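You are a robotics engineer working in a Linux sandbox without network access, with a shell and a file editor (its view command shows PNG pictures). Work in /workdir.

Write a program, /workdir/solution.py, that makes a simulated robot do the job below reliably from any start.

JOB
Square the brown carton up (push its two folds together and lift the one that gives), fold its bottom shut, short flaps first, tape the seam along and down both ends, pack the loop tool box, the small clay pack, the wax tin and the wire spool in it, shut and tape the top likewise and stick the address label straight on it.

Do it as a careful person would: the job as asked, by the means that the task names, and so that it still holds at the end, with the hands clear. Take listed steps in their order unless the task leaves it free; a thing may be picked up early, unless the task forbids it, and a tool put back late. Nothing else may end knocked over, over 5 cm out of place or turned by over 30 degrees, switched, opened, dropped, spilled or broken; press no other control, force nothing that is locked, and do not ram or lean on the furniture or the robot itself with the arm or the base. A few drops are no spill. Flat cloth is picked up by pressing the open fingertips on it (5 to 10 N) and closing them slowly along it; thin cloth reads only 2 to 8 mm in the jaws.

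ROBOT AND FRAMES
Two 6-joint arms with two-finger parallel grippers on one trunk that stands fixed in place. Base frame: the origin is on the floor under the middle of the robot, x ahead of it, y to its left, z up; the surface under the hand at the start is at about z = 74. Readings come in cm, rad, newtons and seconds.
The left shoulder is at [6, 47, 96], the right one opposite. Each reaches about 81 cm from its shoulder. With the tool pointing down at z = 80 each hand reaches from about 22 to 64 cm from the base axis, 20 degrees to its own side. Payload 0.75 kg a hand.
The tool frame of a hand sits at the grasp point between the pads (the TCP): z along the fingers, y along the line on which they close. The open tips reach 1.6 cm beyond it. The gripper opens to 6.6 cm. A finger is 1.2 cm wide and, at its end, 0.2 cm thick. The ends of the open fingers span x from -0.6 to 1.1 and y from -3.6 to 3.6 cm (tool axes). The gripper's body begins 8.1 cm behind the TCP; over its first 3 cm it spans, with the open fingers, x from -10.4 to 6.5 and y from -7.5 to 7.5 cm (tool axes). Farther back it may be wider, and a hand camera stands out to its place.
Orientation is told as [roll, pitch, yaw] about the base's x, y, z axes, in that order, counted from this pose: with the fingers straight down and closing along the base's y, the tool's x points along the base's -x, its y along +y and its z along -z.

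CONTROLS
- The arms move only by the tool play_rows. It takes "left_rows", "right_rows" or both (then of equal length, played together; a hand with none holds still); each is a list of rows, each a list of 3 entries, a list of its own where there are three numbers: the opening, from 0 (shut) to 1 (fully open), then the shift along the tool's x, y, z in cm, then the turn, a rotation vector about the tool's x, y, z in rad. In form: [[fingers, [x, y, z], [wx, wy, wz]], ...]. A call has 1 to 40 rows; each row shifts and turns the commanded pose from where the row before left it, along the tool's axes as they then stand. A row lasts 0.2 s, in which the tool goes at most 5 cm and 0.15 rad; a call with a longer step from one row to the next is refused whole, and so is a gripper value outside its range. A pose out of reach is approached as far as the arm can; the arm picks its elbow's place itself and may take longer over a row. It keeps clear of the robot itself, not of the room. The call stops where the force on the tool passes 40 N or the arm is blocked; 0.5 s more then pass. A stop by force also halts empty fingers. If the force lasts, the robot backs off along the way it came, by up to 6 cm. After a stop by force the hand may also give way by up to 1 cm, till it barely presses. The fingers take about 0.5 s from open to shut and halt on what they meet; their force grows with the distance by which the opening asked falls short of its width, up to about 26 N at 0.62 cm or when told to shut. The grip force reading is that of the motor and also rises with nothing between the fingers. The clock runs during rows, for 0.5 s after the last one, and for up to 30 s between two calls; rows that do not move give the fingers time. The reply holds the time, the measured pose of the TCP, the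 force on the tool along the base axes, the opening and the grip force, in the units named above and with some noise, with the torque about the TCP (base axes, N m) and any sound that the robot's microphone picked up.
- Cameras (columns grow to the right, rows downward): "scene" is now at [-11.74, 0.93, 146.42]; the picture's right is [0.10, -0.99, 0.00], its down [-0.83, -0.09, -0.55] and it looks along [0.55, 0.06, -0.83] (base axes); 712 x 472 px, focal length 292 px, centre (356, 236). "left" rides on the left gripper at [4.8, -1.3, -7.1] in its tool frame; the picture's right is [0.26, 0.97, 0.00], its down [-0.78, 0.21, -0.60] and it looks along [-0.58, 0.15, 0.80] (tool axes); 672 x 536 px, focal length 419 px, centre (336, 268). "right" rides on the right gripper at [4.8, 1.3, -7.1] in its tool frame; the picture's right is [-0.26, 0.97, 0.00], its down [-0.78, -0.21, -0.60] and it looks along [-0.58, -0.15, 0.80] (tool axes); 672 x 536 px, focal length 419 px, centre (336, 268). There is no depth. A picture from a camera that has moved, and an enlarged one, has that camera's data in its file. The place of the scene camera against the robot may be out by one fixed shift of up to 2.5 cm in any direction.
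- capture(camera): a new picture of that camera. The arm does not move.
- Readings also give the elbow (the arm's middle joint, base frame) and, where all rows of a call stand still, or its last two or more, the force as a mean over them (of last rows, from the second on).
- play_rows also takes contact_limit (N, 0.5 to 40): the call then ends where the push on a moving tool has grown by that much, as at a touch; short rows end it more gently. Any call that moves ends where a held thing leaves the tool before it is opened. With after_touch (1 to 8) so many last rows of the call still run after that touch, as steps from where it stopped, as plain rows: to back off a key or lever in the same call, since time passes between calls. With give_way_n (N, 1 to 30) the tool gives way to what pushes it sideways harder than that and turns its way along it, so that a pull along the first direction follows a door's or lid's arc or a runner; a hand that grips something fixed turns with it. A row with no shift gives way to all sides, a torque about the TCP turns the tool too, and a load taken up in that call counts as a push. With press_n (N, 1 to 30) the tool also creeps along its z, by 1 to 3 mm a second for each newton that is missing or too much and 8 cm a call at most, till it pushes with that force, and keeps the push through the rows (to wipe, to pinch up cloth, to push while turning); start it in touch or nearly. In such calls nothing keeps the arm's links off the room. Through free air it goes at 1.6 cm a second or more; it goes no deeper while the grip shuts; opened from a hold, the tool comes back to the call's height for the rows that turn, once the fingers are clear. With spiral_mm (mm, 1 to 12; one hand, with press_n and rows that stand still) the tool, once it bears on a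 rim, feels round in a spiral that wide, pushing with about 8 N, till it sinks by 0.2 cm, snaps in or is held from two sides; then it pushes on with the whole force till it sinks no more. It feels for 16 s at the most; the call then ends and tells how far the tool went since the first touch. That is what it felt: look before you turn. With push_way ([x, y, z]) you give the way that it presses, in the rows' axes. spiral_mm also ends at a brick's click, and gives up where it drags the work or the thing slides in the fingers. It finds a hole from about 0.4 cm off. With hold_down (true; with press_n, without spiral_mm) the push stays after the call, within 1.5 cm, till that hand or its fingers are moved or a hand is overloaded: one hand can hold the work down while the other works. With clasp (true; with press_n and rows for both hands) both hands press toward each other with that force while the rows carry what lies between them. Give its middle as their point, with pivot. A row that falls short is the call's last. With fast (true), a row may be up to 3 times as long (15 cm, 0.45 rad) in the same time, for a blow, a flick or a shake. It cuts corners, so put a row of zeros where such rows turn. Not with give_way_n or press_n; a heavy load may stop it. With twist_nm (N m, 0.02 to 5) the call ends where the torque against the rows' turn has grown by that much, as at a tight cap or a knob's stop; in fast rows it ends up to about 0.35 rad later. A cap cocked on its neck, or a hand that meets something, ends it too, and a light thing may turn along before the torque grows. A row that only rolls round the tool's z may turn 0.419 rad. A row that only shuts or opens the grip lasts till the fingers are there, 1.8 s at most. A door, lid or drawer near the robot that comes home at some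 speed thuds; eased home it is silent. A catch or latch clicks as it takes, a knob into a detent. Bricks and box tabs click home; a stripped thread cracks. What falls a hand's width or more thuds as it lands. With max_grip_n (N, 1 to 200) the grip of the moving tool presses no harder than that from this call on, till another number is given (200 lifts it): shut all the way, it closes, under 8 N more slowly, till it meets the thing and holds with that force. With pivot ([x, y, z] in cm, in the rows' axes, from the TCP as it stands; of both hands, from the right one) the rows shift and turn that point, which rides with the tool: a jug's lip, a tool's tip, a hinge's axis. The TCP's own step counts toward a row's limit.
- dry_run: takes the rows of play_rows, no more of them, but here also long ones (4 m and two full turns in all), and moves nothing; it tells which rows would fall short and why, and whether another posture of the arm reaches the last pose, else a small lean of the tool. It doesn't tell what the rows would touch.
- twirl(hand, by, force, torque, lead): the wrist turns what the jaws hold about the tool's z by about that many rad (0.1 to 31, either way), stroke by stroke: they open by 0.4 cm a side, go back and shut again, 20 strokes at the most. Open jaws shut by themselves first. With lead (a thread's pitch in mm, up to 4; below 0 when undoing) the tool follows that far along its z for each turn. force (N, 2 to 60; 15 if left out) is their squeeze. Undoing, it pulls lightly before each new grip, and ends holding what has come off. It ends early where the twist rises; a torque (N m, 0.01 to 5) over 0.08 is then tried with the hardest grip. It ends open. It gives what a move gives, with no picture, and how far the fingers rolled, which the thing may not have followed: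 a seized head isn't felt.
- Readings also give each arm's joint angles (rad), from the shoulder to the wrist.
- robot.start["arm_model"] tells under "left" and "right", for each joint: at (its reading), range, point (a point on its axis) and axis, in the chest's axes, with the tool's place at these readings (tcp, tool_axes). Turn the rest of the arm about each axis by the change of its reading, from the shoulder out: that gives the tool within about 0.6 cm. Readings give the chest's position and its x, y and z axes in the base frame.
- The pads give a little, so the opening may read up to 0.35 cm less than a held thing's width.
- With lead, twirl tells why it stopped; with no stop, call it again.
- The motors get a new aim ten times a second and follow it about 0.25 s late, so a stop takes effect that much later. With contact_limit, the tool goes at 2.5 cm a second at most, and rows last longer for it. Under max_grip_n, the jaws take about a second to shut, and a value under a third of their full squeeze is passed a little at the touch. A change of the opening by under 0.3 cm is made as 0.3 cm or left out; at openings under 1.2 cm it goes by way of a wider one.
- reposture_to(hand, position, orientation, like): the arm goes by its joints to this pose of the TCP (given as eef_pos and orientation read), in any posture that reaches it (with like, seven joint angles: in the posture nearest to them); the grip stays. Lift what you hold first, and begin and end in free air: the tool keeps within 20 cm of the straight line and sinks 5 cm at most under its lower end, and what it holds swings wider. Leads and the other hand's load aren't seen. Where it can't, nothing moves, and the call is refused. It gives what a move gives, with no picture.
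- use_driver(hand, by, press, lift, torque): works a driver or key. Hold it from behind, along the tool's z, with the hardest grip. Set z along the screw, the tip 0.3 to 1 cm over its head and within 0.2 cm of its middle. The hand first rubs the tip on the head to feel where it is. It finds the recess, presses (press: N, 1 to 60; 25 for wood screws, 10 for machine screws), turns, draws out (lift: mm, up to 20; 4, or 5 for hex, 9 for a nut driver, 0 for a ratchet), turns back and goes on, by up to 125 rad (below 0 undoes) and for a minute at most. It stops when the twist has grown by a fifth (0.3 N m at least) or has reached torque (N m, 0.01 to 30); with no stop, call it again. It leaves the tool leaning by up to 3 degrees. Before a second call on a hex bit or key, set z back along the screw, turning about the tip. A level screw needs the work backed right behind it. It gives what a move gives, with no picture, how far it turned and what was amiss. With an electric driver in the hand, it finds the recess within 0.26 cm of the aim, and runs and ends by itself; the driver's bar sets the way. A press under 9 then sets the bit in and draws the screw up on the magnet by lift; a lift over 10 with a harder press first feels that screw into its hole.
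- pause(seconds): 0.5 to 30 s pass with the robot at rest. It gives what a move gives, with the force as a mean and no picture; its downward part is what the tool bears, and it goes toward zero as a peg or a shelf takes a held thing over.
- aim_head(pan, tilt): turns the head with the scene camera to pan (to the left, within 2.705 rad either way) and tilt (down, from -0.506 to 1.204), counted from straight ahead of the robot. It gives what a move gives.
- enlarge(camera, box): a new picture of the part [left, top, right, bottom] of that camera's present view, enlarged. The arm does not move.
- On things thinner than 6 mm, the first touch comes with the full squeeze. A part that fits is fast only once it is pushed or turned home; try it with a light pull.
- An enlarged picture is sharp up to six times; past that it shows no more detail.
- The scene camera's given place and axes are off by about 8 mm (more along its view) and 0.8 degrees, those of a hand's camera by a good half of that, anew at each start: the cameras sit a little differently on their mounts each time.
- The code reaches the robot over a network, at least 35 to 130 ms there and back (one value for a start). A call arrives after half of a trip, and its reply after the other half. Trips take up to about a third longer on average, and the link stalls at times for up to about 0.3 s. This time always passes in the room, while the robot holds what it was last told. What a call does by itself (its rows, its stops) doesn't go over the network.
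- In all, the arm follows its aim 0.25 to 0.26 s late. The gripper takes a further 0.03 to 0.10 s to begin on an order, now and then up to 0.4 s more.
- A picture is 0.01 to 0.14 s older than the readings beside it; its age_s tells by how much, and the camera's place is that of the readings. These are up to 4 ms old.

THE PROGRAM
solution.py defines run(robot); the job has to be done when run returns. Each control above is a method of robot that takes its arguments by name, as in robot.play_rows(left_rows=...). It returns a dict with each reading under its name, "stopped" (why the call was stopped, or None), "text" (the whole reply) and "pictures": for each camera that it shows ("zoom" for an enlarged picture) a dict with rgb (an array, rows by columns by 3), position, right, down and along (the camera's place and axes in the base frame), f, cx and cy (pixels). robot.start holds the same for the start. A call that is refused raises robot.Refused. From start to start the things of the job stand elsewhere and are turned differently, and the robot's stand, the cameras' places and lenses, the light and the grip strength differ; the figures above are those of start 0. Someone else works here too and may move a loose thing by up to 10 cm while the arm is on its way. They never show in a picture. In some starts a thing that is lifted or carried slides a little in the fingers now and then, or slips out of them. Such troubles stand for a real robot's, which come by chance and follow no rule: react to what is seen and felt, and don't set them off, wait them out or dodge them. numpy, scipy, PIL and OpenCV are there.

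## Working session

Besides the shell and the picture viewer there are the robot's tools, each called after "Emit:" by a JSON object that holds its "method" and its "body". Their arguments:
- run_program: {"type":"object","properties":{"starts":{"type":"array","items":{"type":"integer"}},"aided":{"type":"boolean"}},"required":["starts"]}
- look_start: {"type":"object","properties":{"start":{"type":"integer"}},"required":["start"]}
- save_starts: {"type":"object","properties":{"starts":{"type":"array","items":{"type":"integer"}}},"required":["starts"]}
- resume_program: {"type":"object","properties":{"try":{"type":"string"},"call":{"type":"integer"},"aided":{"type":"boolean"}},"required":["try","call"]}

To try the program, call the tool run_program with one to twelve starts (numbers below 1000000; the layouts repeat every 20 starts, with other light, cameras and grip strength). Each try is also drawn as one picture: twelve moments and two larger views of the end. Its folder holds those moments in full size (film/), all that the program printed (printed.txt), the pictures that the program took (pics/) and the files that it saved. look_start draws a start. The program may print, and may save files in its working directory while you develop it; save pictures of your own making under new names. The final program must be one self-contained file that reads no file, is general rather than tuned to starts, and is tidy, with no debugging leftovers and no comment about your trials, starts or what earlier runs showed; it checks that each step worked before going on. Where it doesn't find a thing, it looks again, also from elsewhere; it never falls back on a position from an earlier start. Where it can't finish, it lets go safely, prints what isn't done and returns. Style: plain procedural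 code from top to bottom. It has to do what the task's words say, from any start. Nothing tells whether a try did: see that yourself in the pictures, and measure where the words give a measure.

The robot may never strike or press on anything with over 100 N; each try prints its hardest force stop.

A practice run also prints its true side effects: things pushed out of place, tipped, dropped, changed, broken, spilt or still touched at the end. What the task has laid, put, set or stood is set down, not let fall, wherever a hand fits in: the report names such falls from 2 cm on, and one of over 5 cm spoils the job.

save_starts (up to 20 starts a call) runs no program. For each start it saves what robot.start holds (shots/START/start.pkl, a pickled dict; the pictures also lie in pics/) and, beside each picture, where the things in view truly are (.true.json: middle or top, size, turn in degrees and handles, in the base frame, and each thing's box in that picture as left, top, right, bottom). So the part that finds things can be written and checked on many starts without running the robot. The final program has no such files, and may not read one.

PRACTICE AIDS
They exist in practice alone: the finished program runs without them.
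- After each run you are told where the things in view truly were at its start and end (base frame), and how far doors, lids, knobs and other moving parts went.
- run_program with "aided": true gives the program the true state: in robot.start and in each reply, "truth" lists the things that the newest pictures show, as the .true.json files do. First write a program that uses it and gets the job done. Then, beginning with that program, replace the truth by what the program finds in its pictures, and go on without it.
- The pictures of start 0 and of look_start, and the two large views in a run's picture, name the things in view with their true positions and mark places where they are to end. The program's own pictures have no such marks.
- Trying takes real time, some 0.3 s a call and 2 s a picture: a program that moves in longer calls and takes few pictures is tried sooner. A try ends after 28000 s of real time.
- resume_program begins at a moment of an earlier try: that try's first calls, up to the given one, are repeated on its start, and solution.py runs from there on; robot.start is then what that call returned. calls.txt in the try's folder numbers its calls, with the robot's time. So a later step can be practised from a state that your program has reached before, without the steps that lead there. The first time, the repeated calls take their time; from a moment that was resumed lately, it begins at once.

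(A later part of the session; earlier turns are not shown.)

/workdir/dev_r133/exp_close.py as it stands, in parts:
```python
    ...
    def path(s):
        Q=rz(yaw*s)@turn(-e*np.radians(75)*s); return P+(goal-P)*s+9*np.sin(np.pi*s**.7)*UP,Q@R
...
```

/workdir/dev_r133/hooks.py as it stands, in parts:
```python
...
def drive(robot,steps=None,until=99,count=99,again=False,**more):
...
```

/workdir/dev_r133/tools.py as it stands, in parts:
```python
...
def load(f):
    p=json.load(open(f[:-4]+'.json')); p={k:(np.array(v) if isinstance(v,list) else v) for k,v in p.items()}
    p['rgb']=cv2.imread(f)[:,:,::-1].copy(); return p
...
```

```bash
cd /workdir; grep "piece.* r tip" runs/136_start180/log.txt | cut -c1-120; grep "piece 1[024] l\|carton\|==\|flat is" runs/136_start180/log.txt | cut -c1-120; grep -v "note stance\|tint" runs/137_start120/log.txt | cut -c1-150; python3 - <<'E'
import pickle,glob,re,numpy as np
np.set_printoptions(precision=1,suppress=True,linewidth=200)
for r in pickle.load(open('runs/137_start120/rec.pkl','rb')):
    if r[3][0][2]<90: print(r[0],*[f'{h[0]} e{h[0]-h[1]} F{h[2].round()}' for h in r[3:]])
E
```

```text
piece 0 r tip [ 38.9 -26.2  82.7] e [-0.5  1.1 -0.2] er [1. 0. 0.] F [-1. -0. -4.] w 4.99 q [ 0.5  0.3  1.9  0.1  0.9 -1
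piece 2 r tip [ 38.9 -25.5  83.4] e [-0.5  0.9 -0.3] er [1. 0. 0.] F [-0. -1. -4.] w 4.99 q [ 0.5  0.3  1.9  0.1  0.9 -1
piece 4 r tip [ 38.9 -24.6  84.2] e [-0.4  0.8 -0.2] er [1. 0. 0.] F [-1. -0. -4.] w 4.99 q [ 0.6  0.3  1.9  0.1  0.9 -1
piece 6 r tip [ 38.8 -23.8  84.9] e [-0.3  0.6 -0.1] er [0. 0. 0.] F [-1. -1. -3.] w 4.99 q [ 0.6  0.3  1.9  0.1  1.  -1
piece 8 r tip [ 38.7 -22.7  85.6] e [-0.3  0.6 -0. ] er [ 1. -0.  0.] F [-2. -3. -2.] w 4.99 q [ 0.6  0.3  1.8  0.1  1. 
piece 10 r tip [ 38.6 -21.7  86.1] e [-0.3  0.5 -0.1] er [ 0. -0.  0.] F [-5. -4. -1.] w 4.99 q [ 0.6  0.3  1.8  0.1  1.
piece 12 r tip [ 38.5 -20.5  86.6] e [-0.3  0.5 -0. ] er [1. 0. 0.] F [-4. -4. -1.] w 4.99 q [ 0.7  0.3  1.8  0.1  1.  -
piece 14 r tip [ 38.4 -19.4  86.9] e [-0.2  0.4 -0.1] er [0. 0. 0.] F [-5. -5. -1.] w 4.99 q [ 0.7  0.3  1.7  0.1  1.  -
piece 16 r tip [ 38.3 -17.8  87.3] e [-0.2  0.3 -0. ] er [0. 0. 0.] F [-5. -4. -0.] w 4.99 q [ 0.7  0.3  1.7  0.1  1.1 -
piece 18 r tip [ 38.  -16.1  87.5] e [-0.2  0.4  0. ] er [0. 0. 0.] F [-4. -5. -1.] w 4.99 q [ 0.7  0.4  1.6  0.1  1.1 -
piece 20 r tip [ 37.7 -14.4  87.5] e [-0.3  0.5  0. ] er [0. 0. 0.] F [-4. -5. -1.] w 4.99 q [ 0.8  0.4  1.6  0.1  1.1 -
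piece 22 r tip [ 37.6 -12.9  87.4] e [-0.2  0.4  0.1] er [0. 0. 0.] F [-5. -5. -0.] w 4.99 q [ 0.8  0.4  1.5  0.1  1.1 -
piece 0 r tip [ 40.2 -27.9  83.4] e [ 0.4 -0.5  0.6] er [ 0. -1.  0.] F [  0. -15.   5.] w 5.02 q [ 0.5  0.3  1.9  0.1  
piece 2 r tip [ 40.1 -27.   84.3] e [ 0.5 -0.5  0.6] er [ 0. -1.  1.] F [  0. -14.   6.] w 5.02 q [ 0.5  0.3  1.9  0.1  
piece 4 r tip [ 39.9 -26.   85.1] e [ 0.4 -0.4  0.8] er [ 1. -1.  1.] F [ -0. -12.   7.] w 5.02 q [ 0.5  0.3  1.9  0.1  
piece 6 r tip [ 39.8 -25.   85.8] e [ 0.5 -0.4  0.8] er [ 0. -1.  1.] F [ -1. -10.   8.] w 5.02 q [ 0.6  0.3  1.8  0.1  
piece 8 r tip [ 39.7 -23.8  86.6] e [ 0.6 -0.3  1. ] er [ 0. -1.  0.] F [ -2. -14.  10.] w 5.04 q [ 0.6  0.3  1.8  0.1  
piece 10 r tip [ 39.5 -22.5  87.3] e [ 0.5 -0.2  1.1] er [ 1. -1.  1.] F [ -6. -12.  12.] w 5.04 q [ 0.6  0.3  1.8  0.1 
piece 12 r tip [ 38.8 -20.9  86.8] e [0.  0.2 0.2] er [ 0. -0.  0.] F [-4. -7.  2.] w 5.02 q [ 0.6  0.3  1.8  0.1  1.  -
piece 14 r tip [ 38.5 -19.7  87.1] e [-0.   0.2  0.1] er [ 0. -0.  0.] F [-5. -6. -0.] w 4.99 q [ 0.7  0.3  1.7  0.1  1.
piece 16 r tip [ 38.2 -18.2  87.5] e [-0.1  0.1  0.2] er [ 0.  0. -0.] F [-4. -5.  0.] w 5.02 q [ 0.7  0.3  1.7  0.1  1.
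piece 18 r tip [ 38.  -16.6  87.7] e [0.  0.2 0.2] er [ 0.  0. -0.] F [-3. -6. -0.] w 4.99 q [ 0.7  0.4  1.6  0.1  1.1 -
piece 20 r tip [ 37.8 -15.1  87.7] e [ 0.  -0.   0.3] er [ 0.  0. -0.] F [-4. -6.  0.] w 4.99 q [ 0.8  0.4  1.6  0.1  1.
piece 22 r tip [ 37.8 -14.3  87.2] e [ 0.3 -0.7 -0.1] er [-1.  0.  0.] F [ -5. -14.  -1.] w 4.99 q [ 0.8  0.4  1.6  0.1 
[109] goal flat is [  47.1   -9.8 -109.3]
[120] goal flat is [ 37.9 -11.6 -90.8]
[128] goal flat is [ 37.7 -11.8 -83.4]
piece 10 l tip [35.7  6.4 75.1] e [ 0.2 -0.6  0.9] er [-1. -1.  0.] F [ 1. -4.  2.] w 4.99 q [0.8 0.6 1.9 1.6 0.4 1. ]
piece 12 l tip [35.7  6.4 75.1] e [ 0.1 -0.5  0.8] er [-1. -0.  0.] F [ 1. -2.  7.] w 4.97 q [0.8 0.6 1.9 1.6 0.4 1. ]
piece 14 l tip [35.7  6.4 75.1] e [ 0.2 -0.5  0.8] er [-1. -0.  0.] F [ 2. -1.  6.] w 4.99 q [0.8 0.6 1.9 1.6 0.4 1. ]
[161] carton [ 36.8  -9.4   5.3 -85.9   0.    0.    0.    0. ] 0.00 0.00 
[164] goal flat is [ 37.   -9.4 -84.5]
[175] goal flat is [ 37.3 -12.  -80.9]
piece 10 l tip [34.3  6.7 74.3] e [0.  0.1 0.1] er [-0.  0.  1.] F [-1.  6.  4.] w 4.99 q [0.8 0.6 2.  1.7 0.4 1. ]
piece 12 l tip [34.4  6.7 74.3] e [0.1 0.1 0.1] er [0. 0. 0.] F [0. 3. 7.] w 5.02 q [0.8 0.6 2.  1.7 0.4 1. ]
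piece 14 l tip [34.4  6.7 74.3] e [0.1 0.1 0.1] er [0. 0. 0.] F [0. 4. 4.] w 4.99 q [0.8 0.6 2.  1.7 0.4 1. ]
[210] carton [ 36.5  -4.4   8.7 -17.5   0.    0.    0.    0. ] 0.00 0.00 
[220] carton [35.5 -2.1  8.4  0.5  0.   0.   0.   0. ] 0.00 0.00 
== done 3 square the carton up tries 4 call 220 t 436.4
[367] carton [ 34.4 -10.8  15.8   0.   90.   90.   90.   90. ] 0.56 1.00 rb102
[367] note slant of clasp 75 1.6
[377] clasp l tip [30.6  1.1 84.5] e [ 0.5  0.2 -0.1] er [ 0. -0.  1.] F [-2. 16.  2.] w 0.74 q [0.9 0.4 2.  1.7 0.4 1.1]
[377] clasp r tip [ 35.6 -21.5  84.7] e [ 0.2 -0.1  0.1] er [-0. -0. -0.] F [  7. -18.   1.] w 6.6 q [ 0.1  0.7  2.   1.4  1.5 -2.5]
[385] carton [ 32.7 -10.4  13.3  -0.4  90.   90.   90.   90. ] 0.57 1.00 
[385] note slant of clasp 0 2
[394] clasp l tip [28.4  0.6 81.3] e [ 0.3  0.3 -0.2] er [ 0. -0.  1.] F [-2. 14.  2.] w 0.74 q [1.  0.5 2.  2.  0.3 0.8]
[394] clasp r tip [ 33.7 -22.   81.6] e [ 0.3 -0.1  0. ] er [-0.  0. -1.] F [  0. -17.   6.] w 6.6 q [ 0.1  0.8  2.1  1.4  1.5 -2.9]
[402] carton [ 33.8 -10.2  13.5   0.4   0.    0.    0.    0. ] 0.61 0.96 rt0
== done 9 turn it over tries 3 call 402 t 864.9
372 [ 41.2 -22.9  87.2] e[0.5 0.  0.8] F[-4. -1.  3.]
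373 [ 40.5 -22.8  86.2] e[-0.2  0.1 -0.2] F[-1.  1.  2.]
374 [ 40.8 -23.   86.4] e[ 0.2 -0.1 -0. ] F[ 5.  0. -5.]
375 [ 40.8 -23.   86.3] e[ 0.1 -0.1 -0.1] F[ 5.  0. -4.]
376 [ 40.2 -21.   86.5] e[ 0.1 -0.2  0.1] F[  7. -19.  -3.]
377 [ 35.6 -21.5  84.7] e[ 0.2 -0.1  0. ] F[  7. -18.   1.]
378 [ 35.6 -23.4  84.7] e[-0.3  0.2  0. ] F[-3.  0.  2.]
390 [ 38.8 -22.5  85.5] e[0.3 0.2 0.8] F[-4. -0.  3.]
391 [ 38.4 -22.8  84.5] e[-0.  -0.  -0.2] F[-2.  0.  3.]
392 [ 38.5 -22.9  84.6] e[ 0.1 -0.1 -0.1] F[ 4.  1. -4.]
393 [ 38.2 -20.8  84.6] e[ 0.3 -0.2 -0.1] F[  6. -18.  -4.]
394 [ 33.7 -22.   81.6] e[ 0.3 -0.1  0. ] F[  0. -17.   6.]
395 [ 33.7 -24.   81.5] e[-0.2  0.1 -0.1] F[-3.  0.  3.]
396 [ 33.9 -24.1  89.4] e[-0.  -0.1 -0.2] F[ 4.  0. -4.]
397 [ 33.8 -24.2  89.5] e[-0.1 -0.1 -0.1] F[ 3.  0. -3.]
```

```bash
cd /workdir; cat > solution.py <<'E'
import sys; sys.path.insert(0,'/workdir/dev')
from hooks import *
def run(robot): drive(robot)
E
cp -r dev dev_r137
```

```text
(no output)
```

Emit:
{"method": "run_program", "body": {"starts": [132,133,134,135,136,137,138,139,200,202,208,211], "aided": false}}

```text
start 132: the program ran to its end; ended at 1653 s after 816 calls; force stops 0; side effects: none; picture: runs/138_start132/film.png
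truly, at the start (base frame, cm): brown carton middle [46.8, -9.1, 74.2], turned -77.0 degrees; loop tool box middle [45.8, 16.2, 75.2], turned 32.0 degrees; brown carton inside top [42.7, -10.0, 81.8], turned -77.0 degrees; small clay pack middle [32.6, 15.7, 75.6], turned 1.0 degrees; wax tin middle [33.3, 30.4, 75.3], turned -177.0 degrees; wire spool middle [54.8, 31.3, 75.7], turned -152.0 degrees; address label middle [59.9, 14.2, 81.5], turned -76.0 degrees; brown carton left bottom flap middle [38.0, -7.5, 74.8], turned to 0.0 degrees (shut 90.0, open 0.0); brown carton front bottom flap middle [38.4, -11.0, 74.2], turned to 0.0 degrees (shut 90.0, open 0.0); brown carton left wall middle [46.0, -5.7, 74.8], turned to 2.0 degrees (shut 90.0, open 0.0); lid middle [46.0, 47.5, 84.6], turned -90.0 degrees; brown carton left top flap middle [54.1, -3.8, 74.8], turned to 0.0 degrees (shut 90.0, open 0.0); brown carton back bottom flap middle [41.7, -25.6, 75.1], turned to 0.0 degrees (shut 90.0, open 0.0); brown carton front top flap middle [55.2, -7.2, 74.2], turned to 0.0 degrees (shut 90.0, open 0.0); brown carton back wall middle [50.1, -23.7, 75.1], turned to 178.0 degrees (shut 90.0, open 0.0); shellac tub middle [46.0, 47.5, 79.4], turned -90.0 degrees
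truly, at the end (base frame, cm): brown carton middle [41.2, -8.9, 79.0], turned -76.0 degrees; address label middle [30.9, -11.6, 84.0], turned -165.0 degrees; lid middle [46.0, 47.5, 84.6], turned -90.0 degrees; lid middle [46.0, -67.0, 84.6], turned -90.0 degrees; shellac tub middle [46.0, 47.5, 79.4], turned -90.0 degrees; clay slip tub middle [46.0, -67.0, 79.4], turned -90.0 degrees; red tape gun middle [48.9, -43.0, 76.9], turned 8.0 degrees
truly, parts that move: brown carton left bottom flap turns from 90 (shut) to 0 (open) degrees: 0 at the start, 0 to 161.6 on the way, 89.7 at the end; brown carton front bottom flap turns from 90 (shut) to 0 (open) degrees: 0 at the start, -25 to 90.5 on the way, 90 at the end; brown carton left wall turns from 90 (shut) to 0 (open) degrees: 2 at the start, 2 to 135 on the way, 87.4 at the end; brown carton left top flap turns from 90 (shut) to 0 (open) degrees: 0 at the start, -1.1 to 145.1 on the way, 90.5 at the end; brown carton back bottom flap turns from 90 (shut) to 0 (open) degrees: 0 at the start, -24.7 to 90.6 on the way, 90 at the end; brown carton front top flap turns from 90 (shut) to 0 (open) degrees: 0 at the start, -35.9 to 90.4 on the way, 90.3 at the end; brown carton back wall turns from 90 (shut) to 0 (open) degrees: 178 at the start, 45 to 178 on the way, 92.6 at the end; brown carton back top flap turns from 90 (shut) to 0 (open) degrees: 0 at the start, -45.8 to 90.6 on the way, 90.4 at the end

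start 133: the program ran to its end; ended at 1585 s after 747 calls; force stops 0; side effects: none; picture: runs/138_start133/film.png
truly, at the start (base frame, cm): brown carton middle [42.2, -6.5, 74.2], turned -59.0 degrees; loop tool box middle [55.9, 34.5, 75.2], turned 171.0 degrees; brown carton inside top [38.6, -8.6, 81.8], turned -59.0 degrees; small clay pack middle [44.7, 14.4, 75.6], turned 60.0 degrees; wax tin middle [33.1, 19.7, 75.3], turned -53.0 degrees; wire spool middle [32.7, 39.3, 75.7], turned 145.0 degrees; address label middle [60.5, 21.2, 81.5], turned -94.0 degrees; lid middle [46.0, 47.5, 84.6], turned -90.0 degrees; shellac tub middle [46.0, 47.5, 79.4], turned -90.0 degrees; brown carton left bottom flap middle [33.3, -7.7, 74.8], turned to 0.0 degrees (shut 90.0, open 0.0); brown carton front bottom flap middle [34.8, -10.9, 74.2], turned to 0.0 degrees (shut 90.0, open 0.0); brown carton left wall middle [40.4, -3.5, 74.8], turned to 2.0 degrees (shut 90.0, open 0.0); label feeder middle [63.1, 21.0, 77.7], turned -94.0 degrees; brown carton left top flap middle [47.5, 0.7, 74.8], turned to 0.0 degrees (shut 90.0, open 0.0); brown carton back bottom flap middle [42.4, -23.8, 75.1], turned to 0.0 degrees (shut 90.0, open 0.0); brown carton front top flap middle [49.6, -2.1, 74.2], turned to 0.0 degrees (shut 90.0, open 0.0)
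truly, at the end (base frame, cm): brown carton middle [40.6, -8.8, 79.0], turned -78.0 degrees; address label middle [30.3, -11.8, 84.0], turned -167.0 degrees; lid middle [46.0, 47.5, 84.6], turned -90.0 degrees; lid middle [46.0, -67.0, 84.6], turned -90.0 degrees; shellac tub middle [46.0, 47.5, 79.4], turned -90.0 degrees; clay slip tub middle [46.0, -67.0, 79.4], turned -90.0 degrees; red tape gun middle [47.8, -43.1, 76.9], turned 6.0 degrees
truly, parts that move: brown carton left bottom flap turns from 90 (shut) to 0 (open) degrees: 0 at the start, -1 to 157.9 on the way, 89.7 at the end; brown carton front bottom flap turns from 90 (shut) to 0 (open) degrees: 0 at the start, -26.2 to 90.4 on the way, 90 at the end; brown carton left wall turns from 90 (shut) to 0 (open) degrees: 2 at the start, 2 to 135 on the way, 87.5 at the end; brown carton left top flap turns from 90 (shut) to 0 (open) degrees: 0 at the start, 0 to 165.8 on the way, 100.7 at the end; brown carton back bottom flap turns from 90 (shut) to 0 (open) degrees: 0 at the start, -25.3 to 90.5 on the way, 90 at the end; brown carton front top flap turns from 90 (shut) to 0 (open) degrees: 0 at the start, -41.3 to 90.4 on the way, 90.3 at the end; brown carton back wall turns from 90 (shut) to 0 (open) degrees: 178 at the start, 45 to 178 on the way, 92.5 at the end; brown carton back top flap turns from 90 (shut) to 0 (open) degrees: 0 at the start, -41.9 to 90.4 on the way, 90.2 at the end

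start 134: the program ran to its end; ended at 1668 s after 816 calls; force stops 0; side effects: none; picture: runs/138_start134/film.png
truly, at the start (base frame, cm): brown carton middle [46.0, -9.5, 74.2], turned -90.0 degrees; loop tool box middle [48.0, 8.7, 75.2], turned -117.0 degrees; brown carton inside top [41.8, -9.5, 81.8], turned -90.0 degrees; small clay pack middle [34.1, 19.3, 75.6], turned 75.0 degrees; wax tin middle [48.3, 25.1, 75.3], turned -25.0 degrees; wire spool middle [32.4, 31.4, 75.7], turned 81.0 degrees; address label middle [58.0, 15.0, 81.5], turned -90.0 degrees; brown carton left bottom flap middle [37.8, -6.0, 74.8], turned to 0.0 degrees (shut 90.0, open 0.0); brown carton front bottom flap middle [37.4, -9.5, 74.2], turned to 0.0 degrees (shut 90.0, open 0.0); brown carton back bottom flap middle [37.4, -24.5, 75.1], turned to 0.0 degrees (shut 90.0, open 0.0); brown carton left wall middle [46.0, -6.0, 74.8], turned to 2.0 degrees (shut 90.0, open 0.0); brown carton back wall middle [46.0, -24.5, 75.1], turned to 178.0 degrees (shut 90.0, open 0.0); brown carton left top flap middle [54.2, -6.0, 74.8], turned to 0.0 degrees (shut 90.0, open 0.0); brown carton front top flap middle [54.6, -9.5, 74.2], turned to 0.0 degrees (shut 90.0, open 0.0); lid middle [46.0, 42.5, 84.6], turned -90.0 degrees; brown carton back top flap middle [54.6, -24.5, 75.1], turned to 0.0 degrees (shut 90.0, open 0.0)
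truly, at the end (base frame, cm): brown carton middle [40.6, -8.3, 79.0], turned -76.0 degrees; address label middle [29.8, -11.8, 84.0], turned -166.0 degrees; lid middle [46.0, 42.5, 84.6], turned -90.0 degrees; lid middle [46.0, -72.0, 84.6], turned -90.0 degrees; shellac tub middle [46.0, 42.5, 79.4], turned -90.0 degrees; clay slip tub middle [46.0, -72.0, 79.4], turned -90.0 degrees; red tape gun middle [48.4, -48.4, 76.9], turned 9.0 degrees
truly, parts that move: brown carton left bottom flap turns from 90 (shut) to 0 (open) degrees: 0 at the start, -1.2 to 164.4 on the way, 89.7 at the end; brown carton front bottom flap turns from 90 (shut) to 0 (open) degrees: 0 at the start, -26.1 to 90.6 on the way, 90 at the end; brown carton back bottom flap turns from 90 (shut) to 0 (open) degrees: 0 at the start, -24.9 to 90.5 on the way, 90 at the end; brown carton left wall turns from 90 (shut) to 0 (open) degrees: 2 at the start, 2 to 135 on the way, 87.5 at the end; brown carton back wall turns from 90 (shut) to 0 (open) degrees: 178 at the start, 45 to 178 on the way, 92.5 at the end; brown carton left top flap turns from 90 (shut) to 0 (open) degrees: 0 at the start, 0 to 145.1 on the way, 90.7 at the end; brown carton front top flap turns from 90 (shut) to 0 (open) degrees: 0 at the start, -35.5 to 90.4 on the way, 90.3 at the end; brown carton back top flap turns from 90 (shut) to 0 (open) degrees: 0 at the start, -47.1 to 90.6 on the way, 90.4 at the end

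start 135: the program ran to its end; ended at 1659 s after 831 calls; force stops 0; side effects: none; picture: runs/138_start135/film.png
truly, at the start (base frame, cm): brown carton middle [44.6, -11.6, 74.2], turned -93.0 degrees; loop tool box middle [38.7, 16.7, 75.2], turned -25.0 degrees; brown carton inside top [40.3, -11.4, 81.8], turned -93.0 degrees; small clay pack middle [34.4, 29.3, 75.6], turned -71.0 degrees; wax tin middle [49.8, 26.8, 75.3], turned -18.0 degrees; wire spool middle [38.2, 7.1, 75.7], turned -124.0 degrees; address label middle [55.6, 11.8, 81.5], turned -96.0 degrees; lid middle [41.0, 42.5, 84.6], turned -90.0 degrees; brown carton left bottom flap middle [36.5, -7.7, 74.8], turned to 0.0 degrees (shut 90.0, open 0.0); brown carton front bottom flap middle [35.9, -11.2, 74.2], turned to 0.0 degrees (shut 90.0, open 0.0); brown carton left wall middle [44.7, -8.1, 74.8], turned to 2.0 degrees (shut 90.0, open 0.0); brown carton back bottom flap middle [35.2, -26.1, 75.1], turned to 0.0 degrees (shut 90.0, open 0.0); shellac tub middle [41.0, 42.5, 79.4], turned -90.0 degrees; brown carton back wall middle [43.9, -26.5, 75.1], turned to 178.0 degrees (shut 90.0, open 0.0); brown carton left top flap middle [52.9, -8.4, 74.8], turned to 0.0 degrees (shut 90.0, open 0.0); brown carton front top flap middle [53.2, -12.0, 74.2], turned to 0.0 degrees (shut 90.0, open 0.0)
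truly, at the end (base frame, cm): brown carton middle [40.2, -8.5, 79.0], turned -77.0 degrees; address label middle [29.8, -11.1, 84.0], turned -166.0 degrees; lid middle [41.0, 42.5, 84.6], turned -90.0 degrees; lid middle [41.0, -72.0, 84.6], turned -90.0 degrees; shellac tub middle [41.0, 42.5, 79.4], turned -90.0 degrees; clay slip tub middle [41.0, -72.0, 79.4], turned -90.0 degrees; red tape gun middle [44.1, -48.0, 76.9], turned 7.0 degrees
truly, parts that move: brown carton left bottom flap turns from 90 (shut) to 0 (open) degrees: 0 at the start, -1.4 to 163.3 on the way, 89.7 at the end; brown carton front bottom flap turns from 90 (shut) to 0 (open) degrees: 0 at the start, -26.3 to 90.6 on the way, 90 at the end; brown carton left wall turns from 90 (shut) to 0 (open) degrees: 2 at the start, 2 to 135 on the way, 87.5 at the end; brown carton back bottom flap turns from 90 (shut) to 0 (open) degrees: 0 at the start, -24.6 to 90.5 on the way, 90 at the end; brown carton back wall turns from 90 (shut) to 0 (open) degrees: 178 at the start, 45 to 178 on the way, 92.5 at the end; brown carton left top flap turns from 90 (shut) to 0 (open) degrees: 0 at the start, 0 to 145 on the way, 90.8 at the end; brown carton front top flap turns from 90 (shut) to 0 (open) degrees: 0 at the start, -41.3 to 90.4 on the way, 90.3 at the end; brown carton right bottom flap turns from 90 (shut) to 0 (open) degrees: -0 at the start, -0 to 166.7 on the way, 89.7 at the end

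start 136: the program ran to its end; ended at 1687 s after 817 calls; force stops 0; side effects: none; picture: runs/138_start136/film.png
truly, at the start (base frame, cm): loop tool box middle [35.3, 19.6, 75.2], turned -62.0 degrees; brown carton inside top [52.4, -10.9, 81.8], turned -141.0 degrees; small clay pack middle [34.8, 6.3, 75.6], turned -125.0 degrees; wax tin middle [56.8, 24.6, 75.3], turned -112.0 degrees; wire spool middle [32.6, 32.6, 75.7], turned 42.0 degrees; address label middle [47.0, 12.8, 81.5], turned -105.0 degrees; lid middle [46.0, 42.5, 84.6], turned -90.0 degrees; brown carton back bottom flap middle [37.9, -16.8, 75.1], turned to 0.0 degrees (shut 90.0, open 0.0); label feeder middle [49.5, 12.1, 77.7], turned -105.0 degrees; brown carton front bottom flap middle [49.6, -7.5, 74.2], turned to 0.0 degrees (shut 90.0, open 0.0); shellac tub middle [46.0, 42.5, 79.4], turned -90.0 degrees; brown carton back wall middle [43.3, -23.6, 75.1], turned to 178.0 degrees (shut 90.0, open 0.0); brown carton left bottom flap middle [52.6, -5.6, 74.8], turned to 0.0 degrees (shut 90.0, open 0.0); brown carton left wall middle [57.7, -12.0, 74.8], turned to 2.0 degrees (shut 90.0, open 0.0); brown carton back top flap middle [48.7, -30.3, 75.1], turned to 0.0 degrees (shut 90.0, open 0.0); brown carton front top flap middle [60.4, -20.9, 74.2], turned to 0.0 degrees (shut 90.0, open 0.0)
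truly, at the end (base frame, cm): brown carton middle [40.7, -7.8, 79.0], turned -76.0 degrees; address label middle [30.4, -11.1, 84.0], turned -165.0 degrees; lid middle [46.0, 42.5, 84.6], turned -90.0 degrees; lid middle [46.0, -72.0, 84.6], turned -90.0 degrees; shellac tub middle [46.0, 42.5, 79.4], turned -90.0 degrees; clay slip tub middle [46.0, -72.0, 79.4], turned -90.0 degrees; red tape gun middle [48.5, -48.4, 76.9], turned 7.0 degrees
truly, parts that move: brown carton back bottom flap turns from 90 (shut) to 0 (open) degrees: 0 at the start, -25 to 90.7 on the way, 90 at the end; brown carton front bottom flap turns from 90 (shut) to 0 (open) degrees: 0 at the start, -25.3 to 90.6 on the way, 90 at the end; brown carton back wall turns from 90 (shut) to 0 (open) degrees: 178 at the start, 45 to 178 on the way, 91.7 at the end; brown carton left bottom flap turns from 90 (shut) to 0 (open) degrees: 0 at the start, 0 to 166.7 on the way, 89.7 at the end; brown carton left wall turns from 90 (shut) to 0 (open) degrees: 2 at the start, 2 to 135 on the way, 88.3 at the end; brown carton back top flap turns from 90 (shut) to 0 (open) degrees: 0 at the start, -46 to 90.7 on the way, 90.5 at the end; brown carton front top flap turns from 90 (shut) to 0 (open) degrees: 0 at the start, -38.1 to 90.5 on the way, 90.4 at the end; brown carton right bottom flap turns from 90 (shut) to 0 (open) degrees: -0 at the start, -0 to 165.7 on the way, 89.7 at the end

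start 137: the program ran to its end; ended at 2032 s after 1063 calls; force stops 0; side effects: none; picture: runs/138_start137/film.png
truly, at the start (base frame, cm): brown carton middle [45.6, -11.7, 74.2], turned -98.0 degrees; loop tool box middle [46.5, 9.3, 75.2], turned 88.0 degrees; brown carton inside top [41.4, -11.1, 81.8], turned -98.0 degrees; small clay pack middle [35.8, 16.9, 75.6], turned -118.0 degrees; wax tin middle [32.1, 35.3, 75.3], turned -13.0 degrees; wire spool middle [54.0, 28.0, 75.7], turned 33.0 degrees; address label middle [57.4, 12.9, 81.5], turned -70.0 degrees; lid middle [46.0, 42.5, 84.6], turned -90.0 degrees; brown carton left bottom flap middle [37.9, -7.1, 74.8], turned to 0.0 degrees (shut 90.0, open 0.0); brown carton front bottom flap middle [37.0, -10.5, 74.2], turned to 0.0 degrees (shut 90.0, open 0.0); shellac tub middle [46.0, 42.5, 79.4], turned -90.0 degrees; brown carton back bottom flap middle [35.0, -25.3, 75.1], turned to 0.0 degrees (shut 90.0, open 0.0); label feeder middle [59.8, 13.8, 77.7], turned -70.0 degrees; brown carton left wall middle [46.1, -8.2, 74.8], turned to 2.0 degrees (shut 90.0, open 0.0); brown carton back wall middle [43.5, -26.5, 75.1], turned to 178.0 degrees (shut 90.0, open 0.0); brown carton left top flap middle [54.2, -9.3, 74.8], turned to 0.0 degrees (shut 90.0, open 0.0)
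truly, at the end (base frame, cm): brown carton middle [40.4, -9.2, 79.0], turned -76.0 degrees; address label middle [30.1, -11.6, 84.0], turned -165.0 degrees; lid middle [46.0, 42.5, 84.6], turned -90.0 degrees; lid middle [46.0, -72.0, 84.6], turned -90.0 degrees; shellac tub middle [46.0, 42.5, 79.4], turned -90.0 degrees; clay slip tub middle [46.0, -72.0, 79.4], turned -90.0 degrees; red tape gun middle [48.0, -48.3, 76.9], turned 6.0 degrees
truly, parts that move: brown carton left bottom flap turns from 90 (shut) to 0 (open) degrees: 0 at the start, -1.1 to 164.5 on the way, 89.7 at the end; brown carton front bottom flap turns from 90 (shut) to 0 (open) degrees: 0 at the start, -24.9 to 90.8 on the way, 90 at the end; brown carton back bottom flap turns from 90 (shut) to 0 (open) degrees: 0 at the start, -24.1 to 90.7 on the way, 90 at the end; brown carton left wall turns from 90 (shut) to 0 (open) degrees: 2 at the start, 2 to 135 on the way, 88.4 at the end; brown carton back wall turns from 90 (shut) to 0 (open) degrees: 178 at the start, 45 to 178 on the way, 91.6 at the end; brown carton left top flap turns from 90 (shut) to 0 (open) degrees: 0 at the start, 0 to 145 on the way, 92.2 at the end; brown carton front top flap turns from 90 (shut) to 0 (open) degrees: 0 at the start, -38.7 to 90.6 on the way, 90.4 at the end; brown carton right bottom flap turns from 90 (shut) to 0 (open) degrees: -0 at the start, -0 to 168.7 on the way, 89.7 at the end
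While trying to make room: the loop tool box has been moved
While trying to make room: the loop tool box is not in the left hand
While trying to tape the top: the tape gun has slid in the jaws

start 138: the program ran to its end; ended at 1657 s after 804 calls; force stops 0; side effects: none; picture: runs/138_start138/film.png
truly, at the start (base frame, cm): brown carton middle [41.4, -12.8, 74.2], turned -88.0 degrees; loop tool box middle [44.2, 18.0, 75.2], turned 78.0 degrees; brown carton inside top [37.2, -12.9, 81.8], turned -88.0 degrees; small clay pack middle [33.1, 5.3, 75.6], turned -74.0 degrees; wax tin middle [33.5, 16.5, 75.3], turned -65.0 degrees; wire spool middle [61.2, 26.7, 75.7], turned -144.0 degrees; address label middle [60.3, 8.8, 81.5], turned -62.0 degrees; brown carton left bottom flap middle [33.0, -9.5, 74.8], turned to 0.0 degrees (shut 90.0, open 0.0); brown carton front bottom flap middle [32.7, -13.1, 74.2], turned to 0.0 degrees (shut 90.0, open 0.0); brown carton left wall middle [41.2, -9.3, 74.8], turned to 2.0 degrees (shut 90.0, open 0.0); brown carton back bottom flap middle [33.3, -28.0, 75.1], turned to 0.0 degrees (shut 90.0, open 0.0); brown carton left top flap middle [49.5, -9.0, 74.8], turned to 0.0 degrees (shut 90.0, open 0.0); lid middle [46.0, 42.5, 84.6], turned -90.0 degrees; brown carton back wall middle [41.9, -27.7, 75.1], turned to 178.0 degrees (shut 90.0, open 0.0); brown carton front top flap middle [50.0, -12.5, 74.2], turned to 0.0 degrees (shut 90.0, open 0.0); shellac tub middle [46.0, 42.5, 79.4], turned -90.0 degrees
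truly, at the end (base frame, cm): brown carton middle [40.9, -7.8, 79.0], turned -75.0 degrees; address label middle [30.2, -9.4, 84.0], turned -164.0 degrees; lid middle [46.0, 42.5, 84.6], turned -90.0 degrees; lid middle [46.0, -72.0, 84.6], turned -90.0 degrees; shellac tub middle [46.0, 42.5, 79.4], turned -90.0 degrees; clay slip tub middle [46.0, -72.0, 79.4], turned -90.0 degrees; red tape gun middle [48.5, -48.0, 76.9], turned 7.0 degrees
truly, parts that move: brown carton left bottom flap turns from 90 (shut) to 0 (open) degrees: 0 at the start, -1.4 to 163.3 on the way, 89.7 at the end; brown carton front bottom flap turns from 90 (shut) to 0 (open) degrees: 0 at the start, -25.9 to 90.6 on the way, 90 at the end; brown carton left wall turns from 90 (shut) to 0 (open) degrees: 2 at the start, 2 to 135 on the way, 87.5 at the end; brown carton back bottom flap turns from 90 (shut) to 0 (open) degrees: 0 at the start, -24.8 to 90.5 on the way, 90 at the end; brown carton left top flap turns from 90 (shut) to 0 (open) degrees: 0 at the start, 0 to 145.1 on the way, 90.7 at the end; brown carton back wall turns from 90 (shut) to 0 (open) degrees: 178 at the start, 45 to 178 on the way, 92.5 at the end; brown carton front top flap turns from 90 (shut) to 0 (open) degrees: 0 at the start, -44 to 90.4 on the way, 90.3 at the end; brown carton back top flap turns from 90 (shut) to 0 (open) degrees: 0 at the start, -42.9 to 90.6 on the way, 90.4 at the end

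start 139: the program ran to its end; ended at 1711 s after 837 calls; force stops 0; side effects: none; picture: runs/138_start139/film.png
truly, at the start (base frame, cm): brown carton middle [47.5, -7.6, 74.2], turned -126.0 degrees; loop tool box middle [62.6, 32.0, 75.2], turned 79.0 degrees; brown carton inside top [44.1, -5.1, 81.8], turned -126.0 degrees; small clay pack middle [45.7, 31.7, 75.6], turned 161.0 degrees; wax tin middle [28.1, 27.8, 75.3], turned 97.0 degrees; wire spool middle [31.7, 13.7, 75.7], turned 171.0 degrees; address label middle [53.5, 15.0, 81.5], turned -76.0 degrees; lid middle [41.0, 47.5, 84.6], turned -90.0 degrees; brown carton back bottom flap middle [31.7, -14.6, 75.1], turned to 0.0 degrees (shut 90.0, open 0.0); brown carton front bottom flap middle [40.5, -2.5, 74.2], turned to 0.0 degrees (shut 90.0, open 0.0); brown carton left bottom flap middle [42.9, 0.1, 74.8], turned to 0.0 degrees (shut 90.0, open 0.0); shellac tub middle [41.0, 47.5, 79.4], turned -90.0 degrees; brown carton back wall middle [38.7, -19.7, 75.1], turned to 178.0 degrees (shut 90.0, open 0.0); brown carton left wall middle [49.6, -4.7, 74.8], turned to 2.0 degrees (shut 90.0, open 0.0); brown carton back top flap middle [45.7, -24.8, 75.1], turned to 0.0 degrees (shut 90.0, open 0.0); brown carton front top flap middle [54.5, -12.7, 74.2], turned to 0.0 degrees (shut 90.0, open 0.0)
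truly, at the end (base frame, cm): brown carton middle [41.2, -8.9, 79.0], turned -76.0 degrees; address label middle [30.3, -11.0, 84.0], turned -166.0 degrees; lid middle [41.0, 47.5, 84.6], turned -90.0 degrees; lid middle [41.0, -67.0, 84.6], turned -90.0 degrees; shellac tub middle [41.0, 47.5, 79.4], turned -90.0 degrees; clay slip tub middle [41.0, -67.0, 79.4], turned -90.0 degrees; red tape gun middle [43.5, -42.7, 76.9], turned 6.0 degrees
truly, parts that move: brown carton back bottom flap turns from 90 (shut) to 0 (open) degrees: 0 at the start, -25.4 to 91 on the way, 90 at the end; brown carton front bottom flap turns from 90 (shut) to 0 (open) degrees: 0 at the start, -26.2 to 91 on the way, 90 at the end; brown carton left bottom flap turns from 90 (shut) to 0 (open) degrees: 0 at the start, -1.1 to 165.8 on the way, 89.7 at the end; brown carton back wall turns from 90 (shut) to 0 (open) degrees: 178 at the start, 45 to 178 on the way, 90.2 at the end; brown carton left wall turns from 90 (shut) to 0 (open) degrees: 2 at the start, 2 to 135 on the way, 89.8 at the end; brown carton back top flap turns from 90 (shut) to 0 (open) degrees: 0 at the start, -41.3 to 91 on the way, 90.7 at the end; brown carton front top flap turns from 90 (shut) to 0 (open) degrees: 0 at the start, -38.2 to 90.8 on the way, 90.7 at the end; brown carton left top flap turns from 90 (shut) to 0 (open) degrees: 0 at the start, 0 to 145.2 on the way, 95.7 at the end
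While trying to make room: the loop tool box is not in the left hand

start 200: the program ran to its end; ended at 1703 s after 788 calls; force stops 0; side effects: none; picture: runs/138_start200/film.png
truly, at the start (base frame, cm): loop tool box middle [46.4, 32.8, 75.2], turned 85.0 degrees; brown carton inside top [46.0, -1.6, 81.8], turned -110.0 degrees; small clay pack middle [29.3, 13.8, 75.6], turned 82.0 degrees; wax tin middle [46.7, 15.9, 75.3], turned -165.0 degrees; wire spool middle [64.1, 35.3, 75.7], turned 173.0 degrees; address label middle [60.9, 23.7, 81.5], turned -104.0 degrees; brown carton back bottom flap middle [36.8, -14.3, 75.1], turned to 0.0 degrees (shut 90.0, open 0.0); brown carton back wall middle [45.0, -17.2, 75.1], turned to 178.0 degrees (shut 90.0, open 0.0); brown carton front bottom flap middle [41.8, -0.2, 74.2], turned to 0.0 degrees (shut 90.0, open 0.0); lid middle [46.0, 52.5, 84.6], turned -90.0 degrees; brown carton left bottom flap middle [43.4, 3.0, 74.8], turned to 0.0 degrees (shut 90.0, open 0.0); brown carton left wall middle [51.1, 0.3, 74.8], turned to 2.0 degrees (shut 90.0, open 0.0); brown carton back top flap middle [53.1, -20.1, 75.1], turned to 0.0 degrees (shut 90.0, open 0.0); shellac tub middle [46.0, 52.5, 79.4], turned -90.0 degrees; brown carton front top flap middle [58.1, -5.9, 74.2], turned to 0.0 degrees (shut 90.0, open 0.0); brown carton left top flap middle [58.9, -2.5, 74.8], turned to 0.0 degrees (shut 90.0, open 0.0)
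truly, at the end (base frame, cm): brown carton middle [41.4, -8.8, 79.0], turned -77.0 degrees; address label middle [31.1, -12.1, 84.0], turned -167.0 degrees; lid middle [46.0, 52.5, 84.6], turned -90.0 degrees; lid middle [46.0, -62.0, 84.6], turned -90.0 degrees; shellac tub middle [46.0, 52.5, 79.4], turned -90.0 degrees; clay slip tub middle [46.0, -62.0, 79.4], turned -90.0 degrees
truly, parts that move: brown carton back bottom flap turns from 90 (shut) to 0 (open) degrees: 0 at the start, -25.1 to 90.9 on the way, 90 at the end; brown carton back wall turns from 90 (shut) to 0 (open) degrees: 178 at the start, 45 to 178 on the way, 92.5 at the end; brown carton front bottom flap turns from 90 (shut) to 0 (open) degrees: 0 at the start, -25.2 to 90.6 on the way, 90 at the end; brown carton left bottom flap turns from 90 (shut) to 0 (open) degrees: 0 at the start, 0 to 165.3 on the way, 89.7 at the end; brown carton left wall turns from 90 (shut) to 0 (open) degrees: 2 at the start, 2 to 135 on the way, 87.5 at the end; brown carton back top flap turns from 90 (shut) to 0 (open) degrees: 0 at the start, -40.8 to 90.6 on the way, 90.5 at the end; brown carton front top flap turns from 90 (shut) to 0 (open) degrees: 0 at the start, -38.9 to 90.5 on the way, 90.5 at the end; brown carton left top flap turns from 90 (shut) to 0 (open) degrees: 0 at the start, 0 to 162 on the way, 98.4 at the end

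start 202: the program ran to its end; ended at 1750 s after 876 calls; force stops 0; side effects: none; picture: runs/138_start202/film.png
truly, at the start (base frame, cm): loop tool box middle [50.3, 21.0, 75.2], turned 1.0 degrees; brown carton inside top [46.1, -11.4, 81.8], turned -114.0 degrees; small clay pack middle [46.2, 11.0, 75.6], turned 69.0 degrees; wax tin middle [44.5, 29.7, 75.3], turned -152.0 degrees; wire spool middle [63.4, 33.4, 75.7], turned -176.0 degrees; address label middle [63.4, 15.1, 81.5], turned -78.0 degrees; brown carton back bottom flap middle [36.0, -23.3, 75.1], turned to 0.0 degrees (shut 90.0, open 0.0); brown carton front bottom flap middle [42.1, -9.6, 74.2], turned to 0.0 degrees (shut 90.0, open 0.0); brown carton left bottom flap middle [43.9, -6.5, 74.8], turned to 0.0 degrees (shut 90.0, open 0.0); brown carton back wall middle [43.9, -26.8, 75.1], turned to 178.0 degrees (shut 90.0, open 0.0); brown carton left wall middle [51.4, -9.9, 74.8], turned to 2.0 degrees (shut 90.0, open 0.0); lid middle [51.0, 42.5, 84.6], turned -90.0 degrees; shellac tub middle [51.0, 42.5, 79.4], turned -90.0 degrees; brown carton back top flap middle [51.8, -30.3, 75.1], turned to 0.0 degrees (shut 90.0, open 0.0)
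truly, at the end (base frame, cm): brown carton middle [44.0, -8.4, 79.0], turned -77.0 degrees; address label middle [33.3, -11.0, 84.0], turned -165.0 degrees; lid middle [51.0, 42.5, 84.6], turned -90.0 degrees; lid middle [51.0, -72.0, 84.6], turned -90.0 degrees; shellac tub middle [51.0, 42.5, 79.4], turned -90.0 degrees; clay slip tub middle [51.0, -72.0, 79.4], turned -90.0 degrees
truly, parts that move: brown carton back bottom flap turns from 90 (shut) to 0 (open) degrees: 0 at the start, -22.9 to 90.5 on the way, 90 at the end; brown carton front bottom flap turns from 90 (shut) to 0 (open) degrees: 0 at the start, -22.5 to 90.4 on the way, 90 at the end; brown carton left bottom flap turns from 90 (shut) to 0 (open) degrees: 0 at the start, -1.4 to 155.9 on the way, 89.7 at the end; brown carton back wall turns from 90 (shut) to 0 (open) degrees: 178 at the start, 45 to 178 on the way, 92.6 at the end; brown carton left wall turns from 90 (shut) to 0 (open) degrees: 2 at the start, 2 to 135 on the way, 87.4 at the end; brown carton back top flap turns from 90 (shut) to 0 (open) degrees: 0 at the start, -43.7 to 90.5 on the way, 90.4 at the end; brown carton left top flap turns from 90 (shut) to 0 (open) degrees: 0 at the start, -0.9 to 145.1 on the way, 90.6 at the end; brown carton right bottom flap turns from 90 (shut) to 0 (open) degrees: -0 at the start, -0 to 167.1 on the way, 89.7 at the end
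While trying to pack the clay pack: the clay pack is not in the left hand
While trying to pack the wax tin: the wax tin is not in the left hand

start 208: the program ran to its end; ended at 1871 s after 914 calls; force stops 0; side effects: none; picture: runs/138_start208/film.png
truly, at the start (base frame, cm): brown carton middle [40.3, -16.3, 74.2], turned -86.0 degrees; loop tool box middle [48.5, 5.4, 75.2], turned 103.0 degrees; brown carton inside top [36.1, -16.6, 81.8], turned -86.0 degrees; small clay pack middle [30.3, 6.2, 75.6], turned -55.0 degrees; wax tin middle [55.2, 26.5, 75.3], turned -163.0 degrees; wire spool middle [44.1, 20.2, 75.7], turned -122.0 degrees; address label middle [57.2, 7.3, 81.5], turned -95.0 degrees; brown carton left bottom flap middle [31.8, -13.4, 74.8], turned to 0.0 degrees (shut 90.0, open 0.0); brown carton front bottom flap middle [31.7, -16.9, 74.2], turned to 0.0 degrees (shut 90.0, open 0.0); brown carton left wall middle [40.1, -12.8, 74.8], turned to 2.0 degrees (shut 90.0, open 0.0); brown carton left top flap middle [48.3, -12.2, 74.8], turned to 0.0 degrees (shut 90.0, open 0.0); brown carton back bottom flap middle [32.9, -31.9, 75.1], turned to 0.0 degrees (shut 90.0, open 0.0); brown carton front top flap middle [48.9, -15.6, 74.2], turned to 0.0 degrees (shut 90.0, open 0.0); brown carton back wall middle [41.5, -31.2, 75.1], turned to 178.0 degrees (shut 90.0, open 0.0); lid middle [41.0, 37.5, 84.6], turned -90.0 degrees; brown carton back top flap middle [50.1, -30.6, 75.1], turned to 0.0 degrees (shut 90.0, open 0.0)
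truly, at the end (base frame, cm): brown carton middle [40.7, -8.6, 79.0], turned -77.0 degrees; address label middle [30.5, -10.7, 84.0], turned -167.0 degrees; lid middle [41.1, 37.9, 84.6], turned -93.0 degrees; lid middle [41.0, -77.0, 84.6], turned -90.0 degrees; shellac tub middle [41.1, 37.9, 79.4], turned -93.0 degrees; red tape gun middle [43.7, -53.1, 76.9], turned 6.0 degrees; clay slip tub middle [41.0, -77.0, 79.4], turned -90.0 degrees
truly, parts that move: brown carton left bottom flap turns from 90 (shut) to 0 (open) degrees: 0 at the start, 0 to 160.4 on the way, 89.7 at the end; brown carton front bottom flap turns from 90 (shut) to 0 (open) degrees: 0 at the start, -25.6 to 90.6 on the way, 90 at the end; brown carton left wall turns from 90 (shut) to 0 (open) degrees: 2 at the start, 2 to 135 on the way, 87.8 at the end; brown carton left top flap turns from 90 (shut) to 0 (open) degrees: 0 at the start, 0 to 163.1 on the way, 99 at the end; brown carton back bottom flap turns from 90 (shut) to 0 (open) degrees: 0 at the start, -24.9 to 90.7 on the way, 90 at the end; brown carton front top flap turns from 90 (shut) to 0 (open) degrees: 0 at the start, -39.3 to 90.6 on the way, 90.5 at the end; brown carton back wall turns from 90 (shut) to 0 (open) degrees: 178 at the start, 45 to 178 on the way, 92.2 at the end; brown carton back top flap turns from 90 (shut) to 0 (open) degrees: 0 at the start, -41.9 to 90.7 on the way, 90.5 at the end

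start 211: the program ran to its end; ended at 1621 s after 813 calls; force stops 0; side effects: none; picture: runs/138_start211/film.png
truly, at the start (base frame, cm): brown carton middle [41.9, -7.4, 74.2], turned -70.0 degrees; loop tool box middle [61.0, 6.2, 75.2], turned 21.0 degrees; brown carton inside top [37.9, -8.8, 81.8], turned -70.0 degrees; small clay pack middle [39.3, 14.4, 75.6], turned 167.0 degrees; wax tin middle [47.5, 24.2, 75.3], turned 33.0 degrees; wire spool middle [41.5, 35.9, 75.7], turned -100.0 degrees; address label middle [64.5, 23.0, 81.5], turned -105.0 degrees; brown carton left bottom flap middle [32.9, -6.8, 74.8], turned to 0.0 degrees (shut 90.0, open 0.0); brown carton front bottom flap middle [33.7, -10.3, 74.2], turned to 0.0 degrees (shut 90.0, open 0.0); brown carton left wall middle [40.7, -4.1, 74.8], turned to 2.0 degrees (shut 90.0, open 0.0); brown carton left top flap middle [48.4, -1.3, 74.8], turned to 0.0 degrees (shut 90.0, open 0.0); brown carton back bottom flap middle [38.7, -24.4, 75.1], turned to 0.0 degrees (shut 90.0, open 0.0); lid middle [51.0, 47.5, 84.6], turned -90.0 degrees; brown carton front top flap middle [50.0, -4.5, 74.2], turned to 0.0 degrees (shut 90.0, open 0.0); label feeder middle [67.0, 22.3, 77.7], turned -105.0 degrees; brown carton back wall middle [46.9, -21.5, 75.1], turned to 178.0 degrees (shut 90.0, open 0.0)
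truly, at the end (base frame, cm): brown carton middle [44.3, -8.5, 79.0], turned -75.0 degrees; address label middle [34.0, -12.2, 84.0], turned -165.0 degrees; lid middle [51.0, 47.5, 84.6], turned -90.0 degrees; lid middle [51.0, -67.0, 84.6], turned -90.0 degrees; shellac tub middle [51.0, 47.5, 79.4], turned -90.0 degrees; clay slip tub middle [51.0, -67.0, 79.4], turned -90.0 degrees
truly, parts that move: brown carton left bottom flap turns from 90 (shut) to 0 (open) degrees: 0 at the start, 0 to 162.9 on the way, 89.7 at the end; brown carton front bottom flap turns from 90 (shut) to 0 (open) degrees: 0 at the start, -24.9 to 90.5 on the way, 90 at the end; brown carton left wall turns from 90 (shut) to 0 (open) degrees: 2 at the start, 2 to 135 on the way, 87.5 at the end; brown carton left top flap turns from 90 (shut) to 0 (open) degrees: 0 at the start, 0 to 165.6 on the way, 100.7 at the end; brown carton back bottom flap turns from 90 (shut) to 0 (open) degrees: 0 at the start, -24.8 to 90.6 on the way, 90 at the end; brown carton front top flap turns from 90 (shut) to 0 (open) degrees: 0 at the start, -39.5 to 90.6 on the way, 90.5 at the end; brown carton back wall turns from 90 (shut) to 0 (open) degrees: 178 at the start, 45 to 178 on the way, 92.5 at the end; brown carton back top flap turns from 90 (shut) to 0 (open) degrees: 0 at the start, -40.8 to 90.5 on the way, 90.4 at the end
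```

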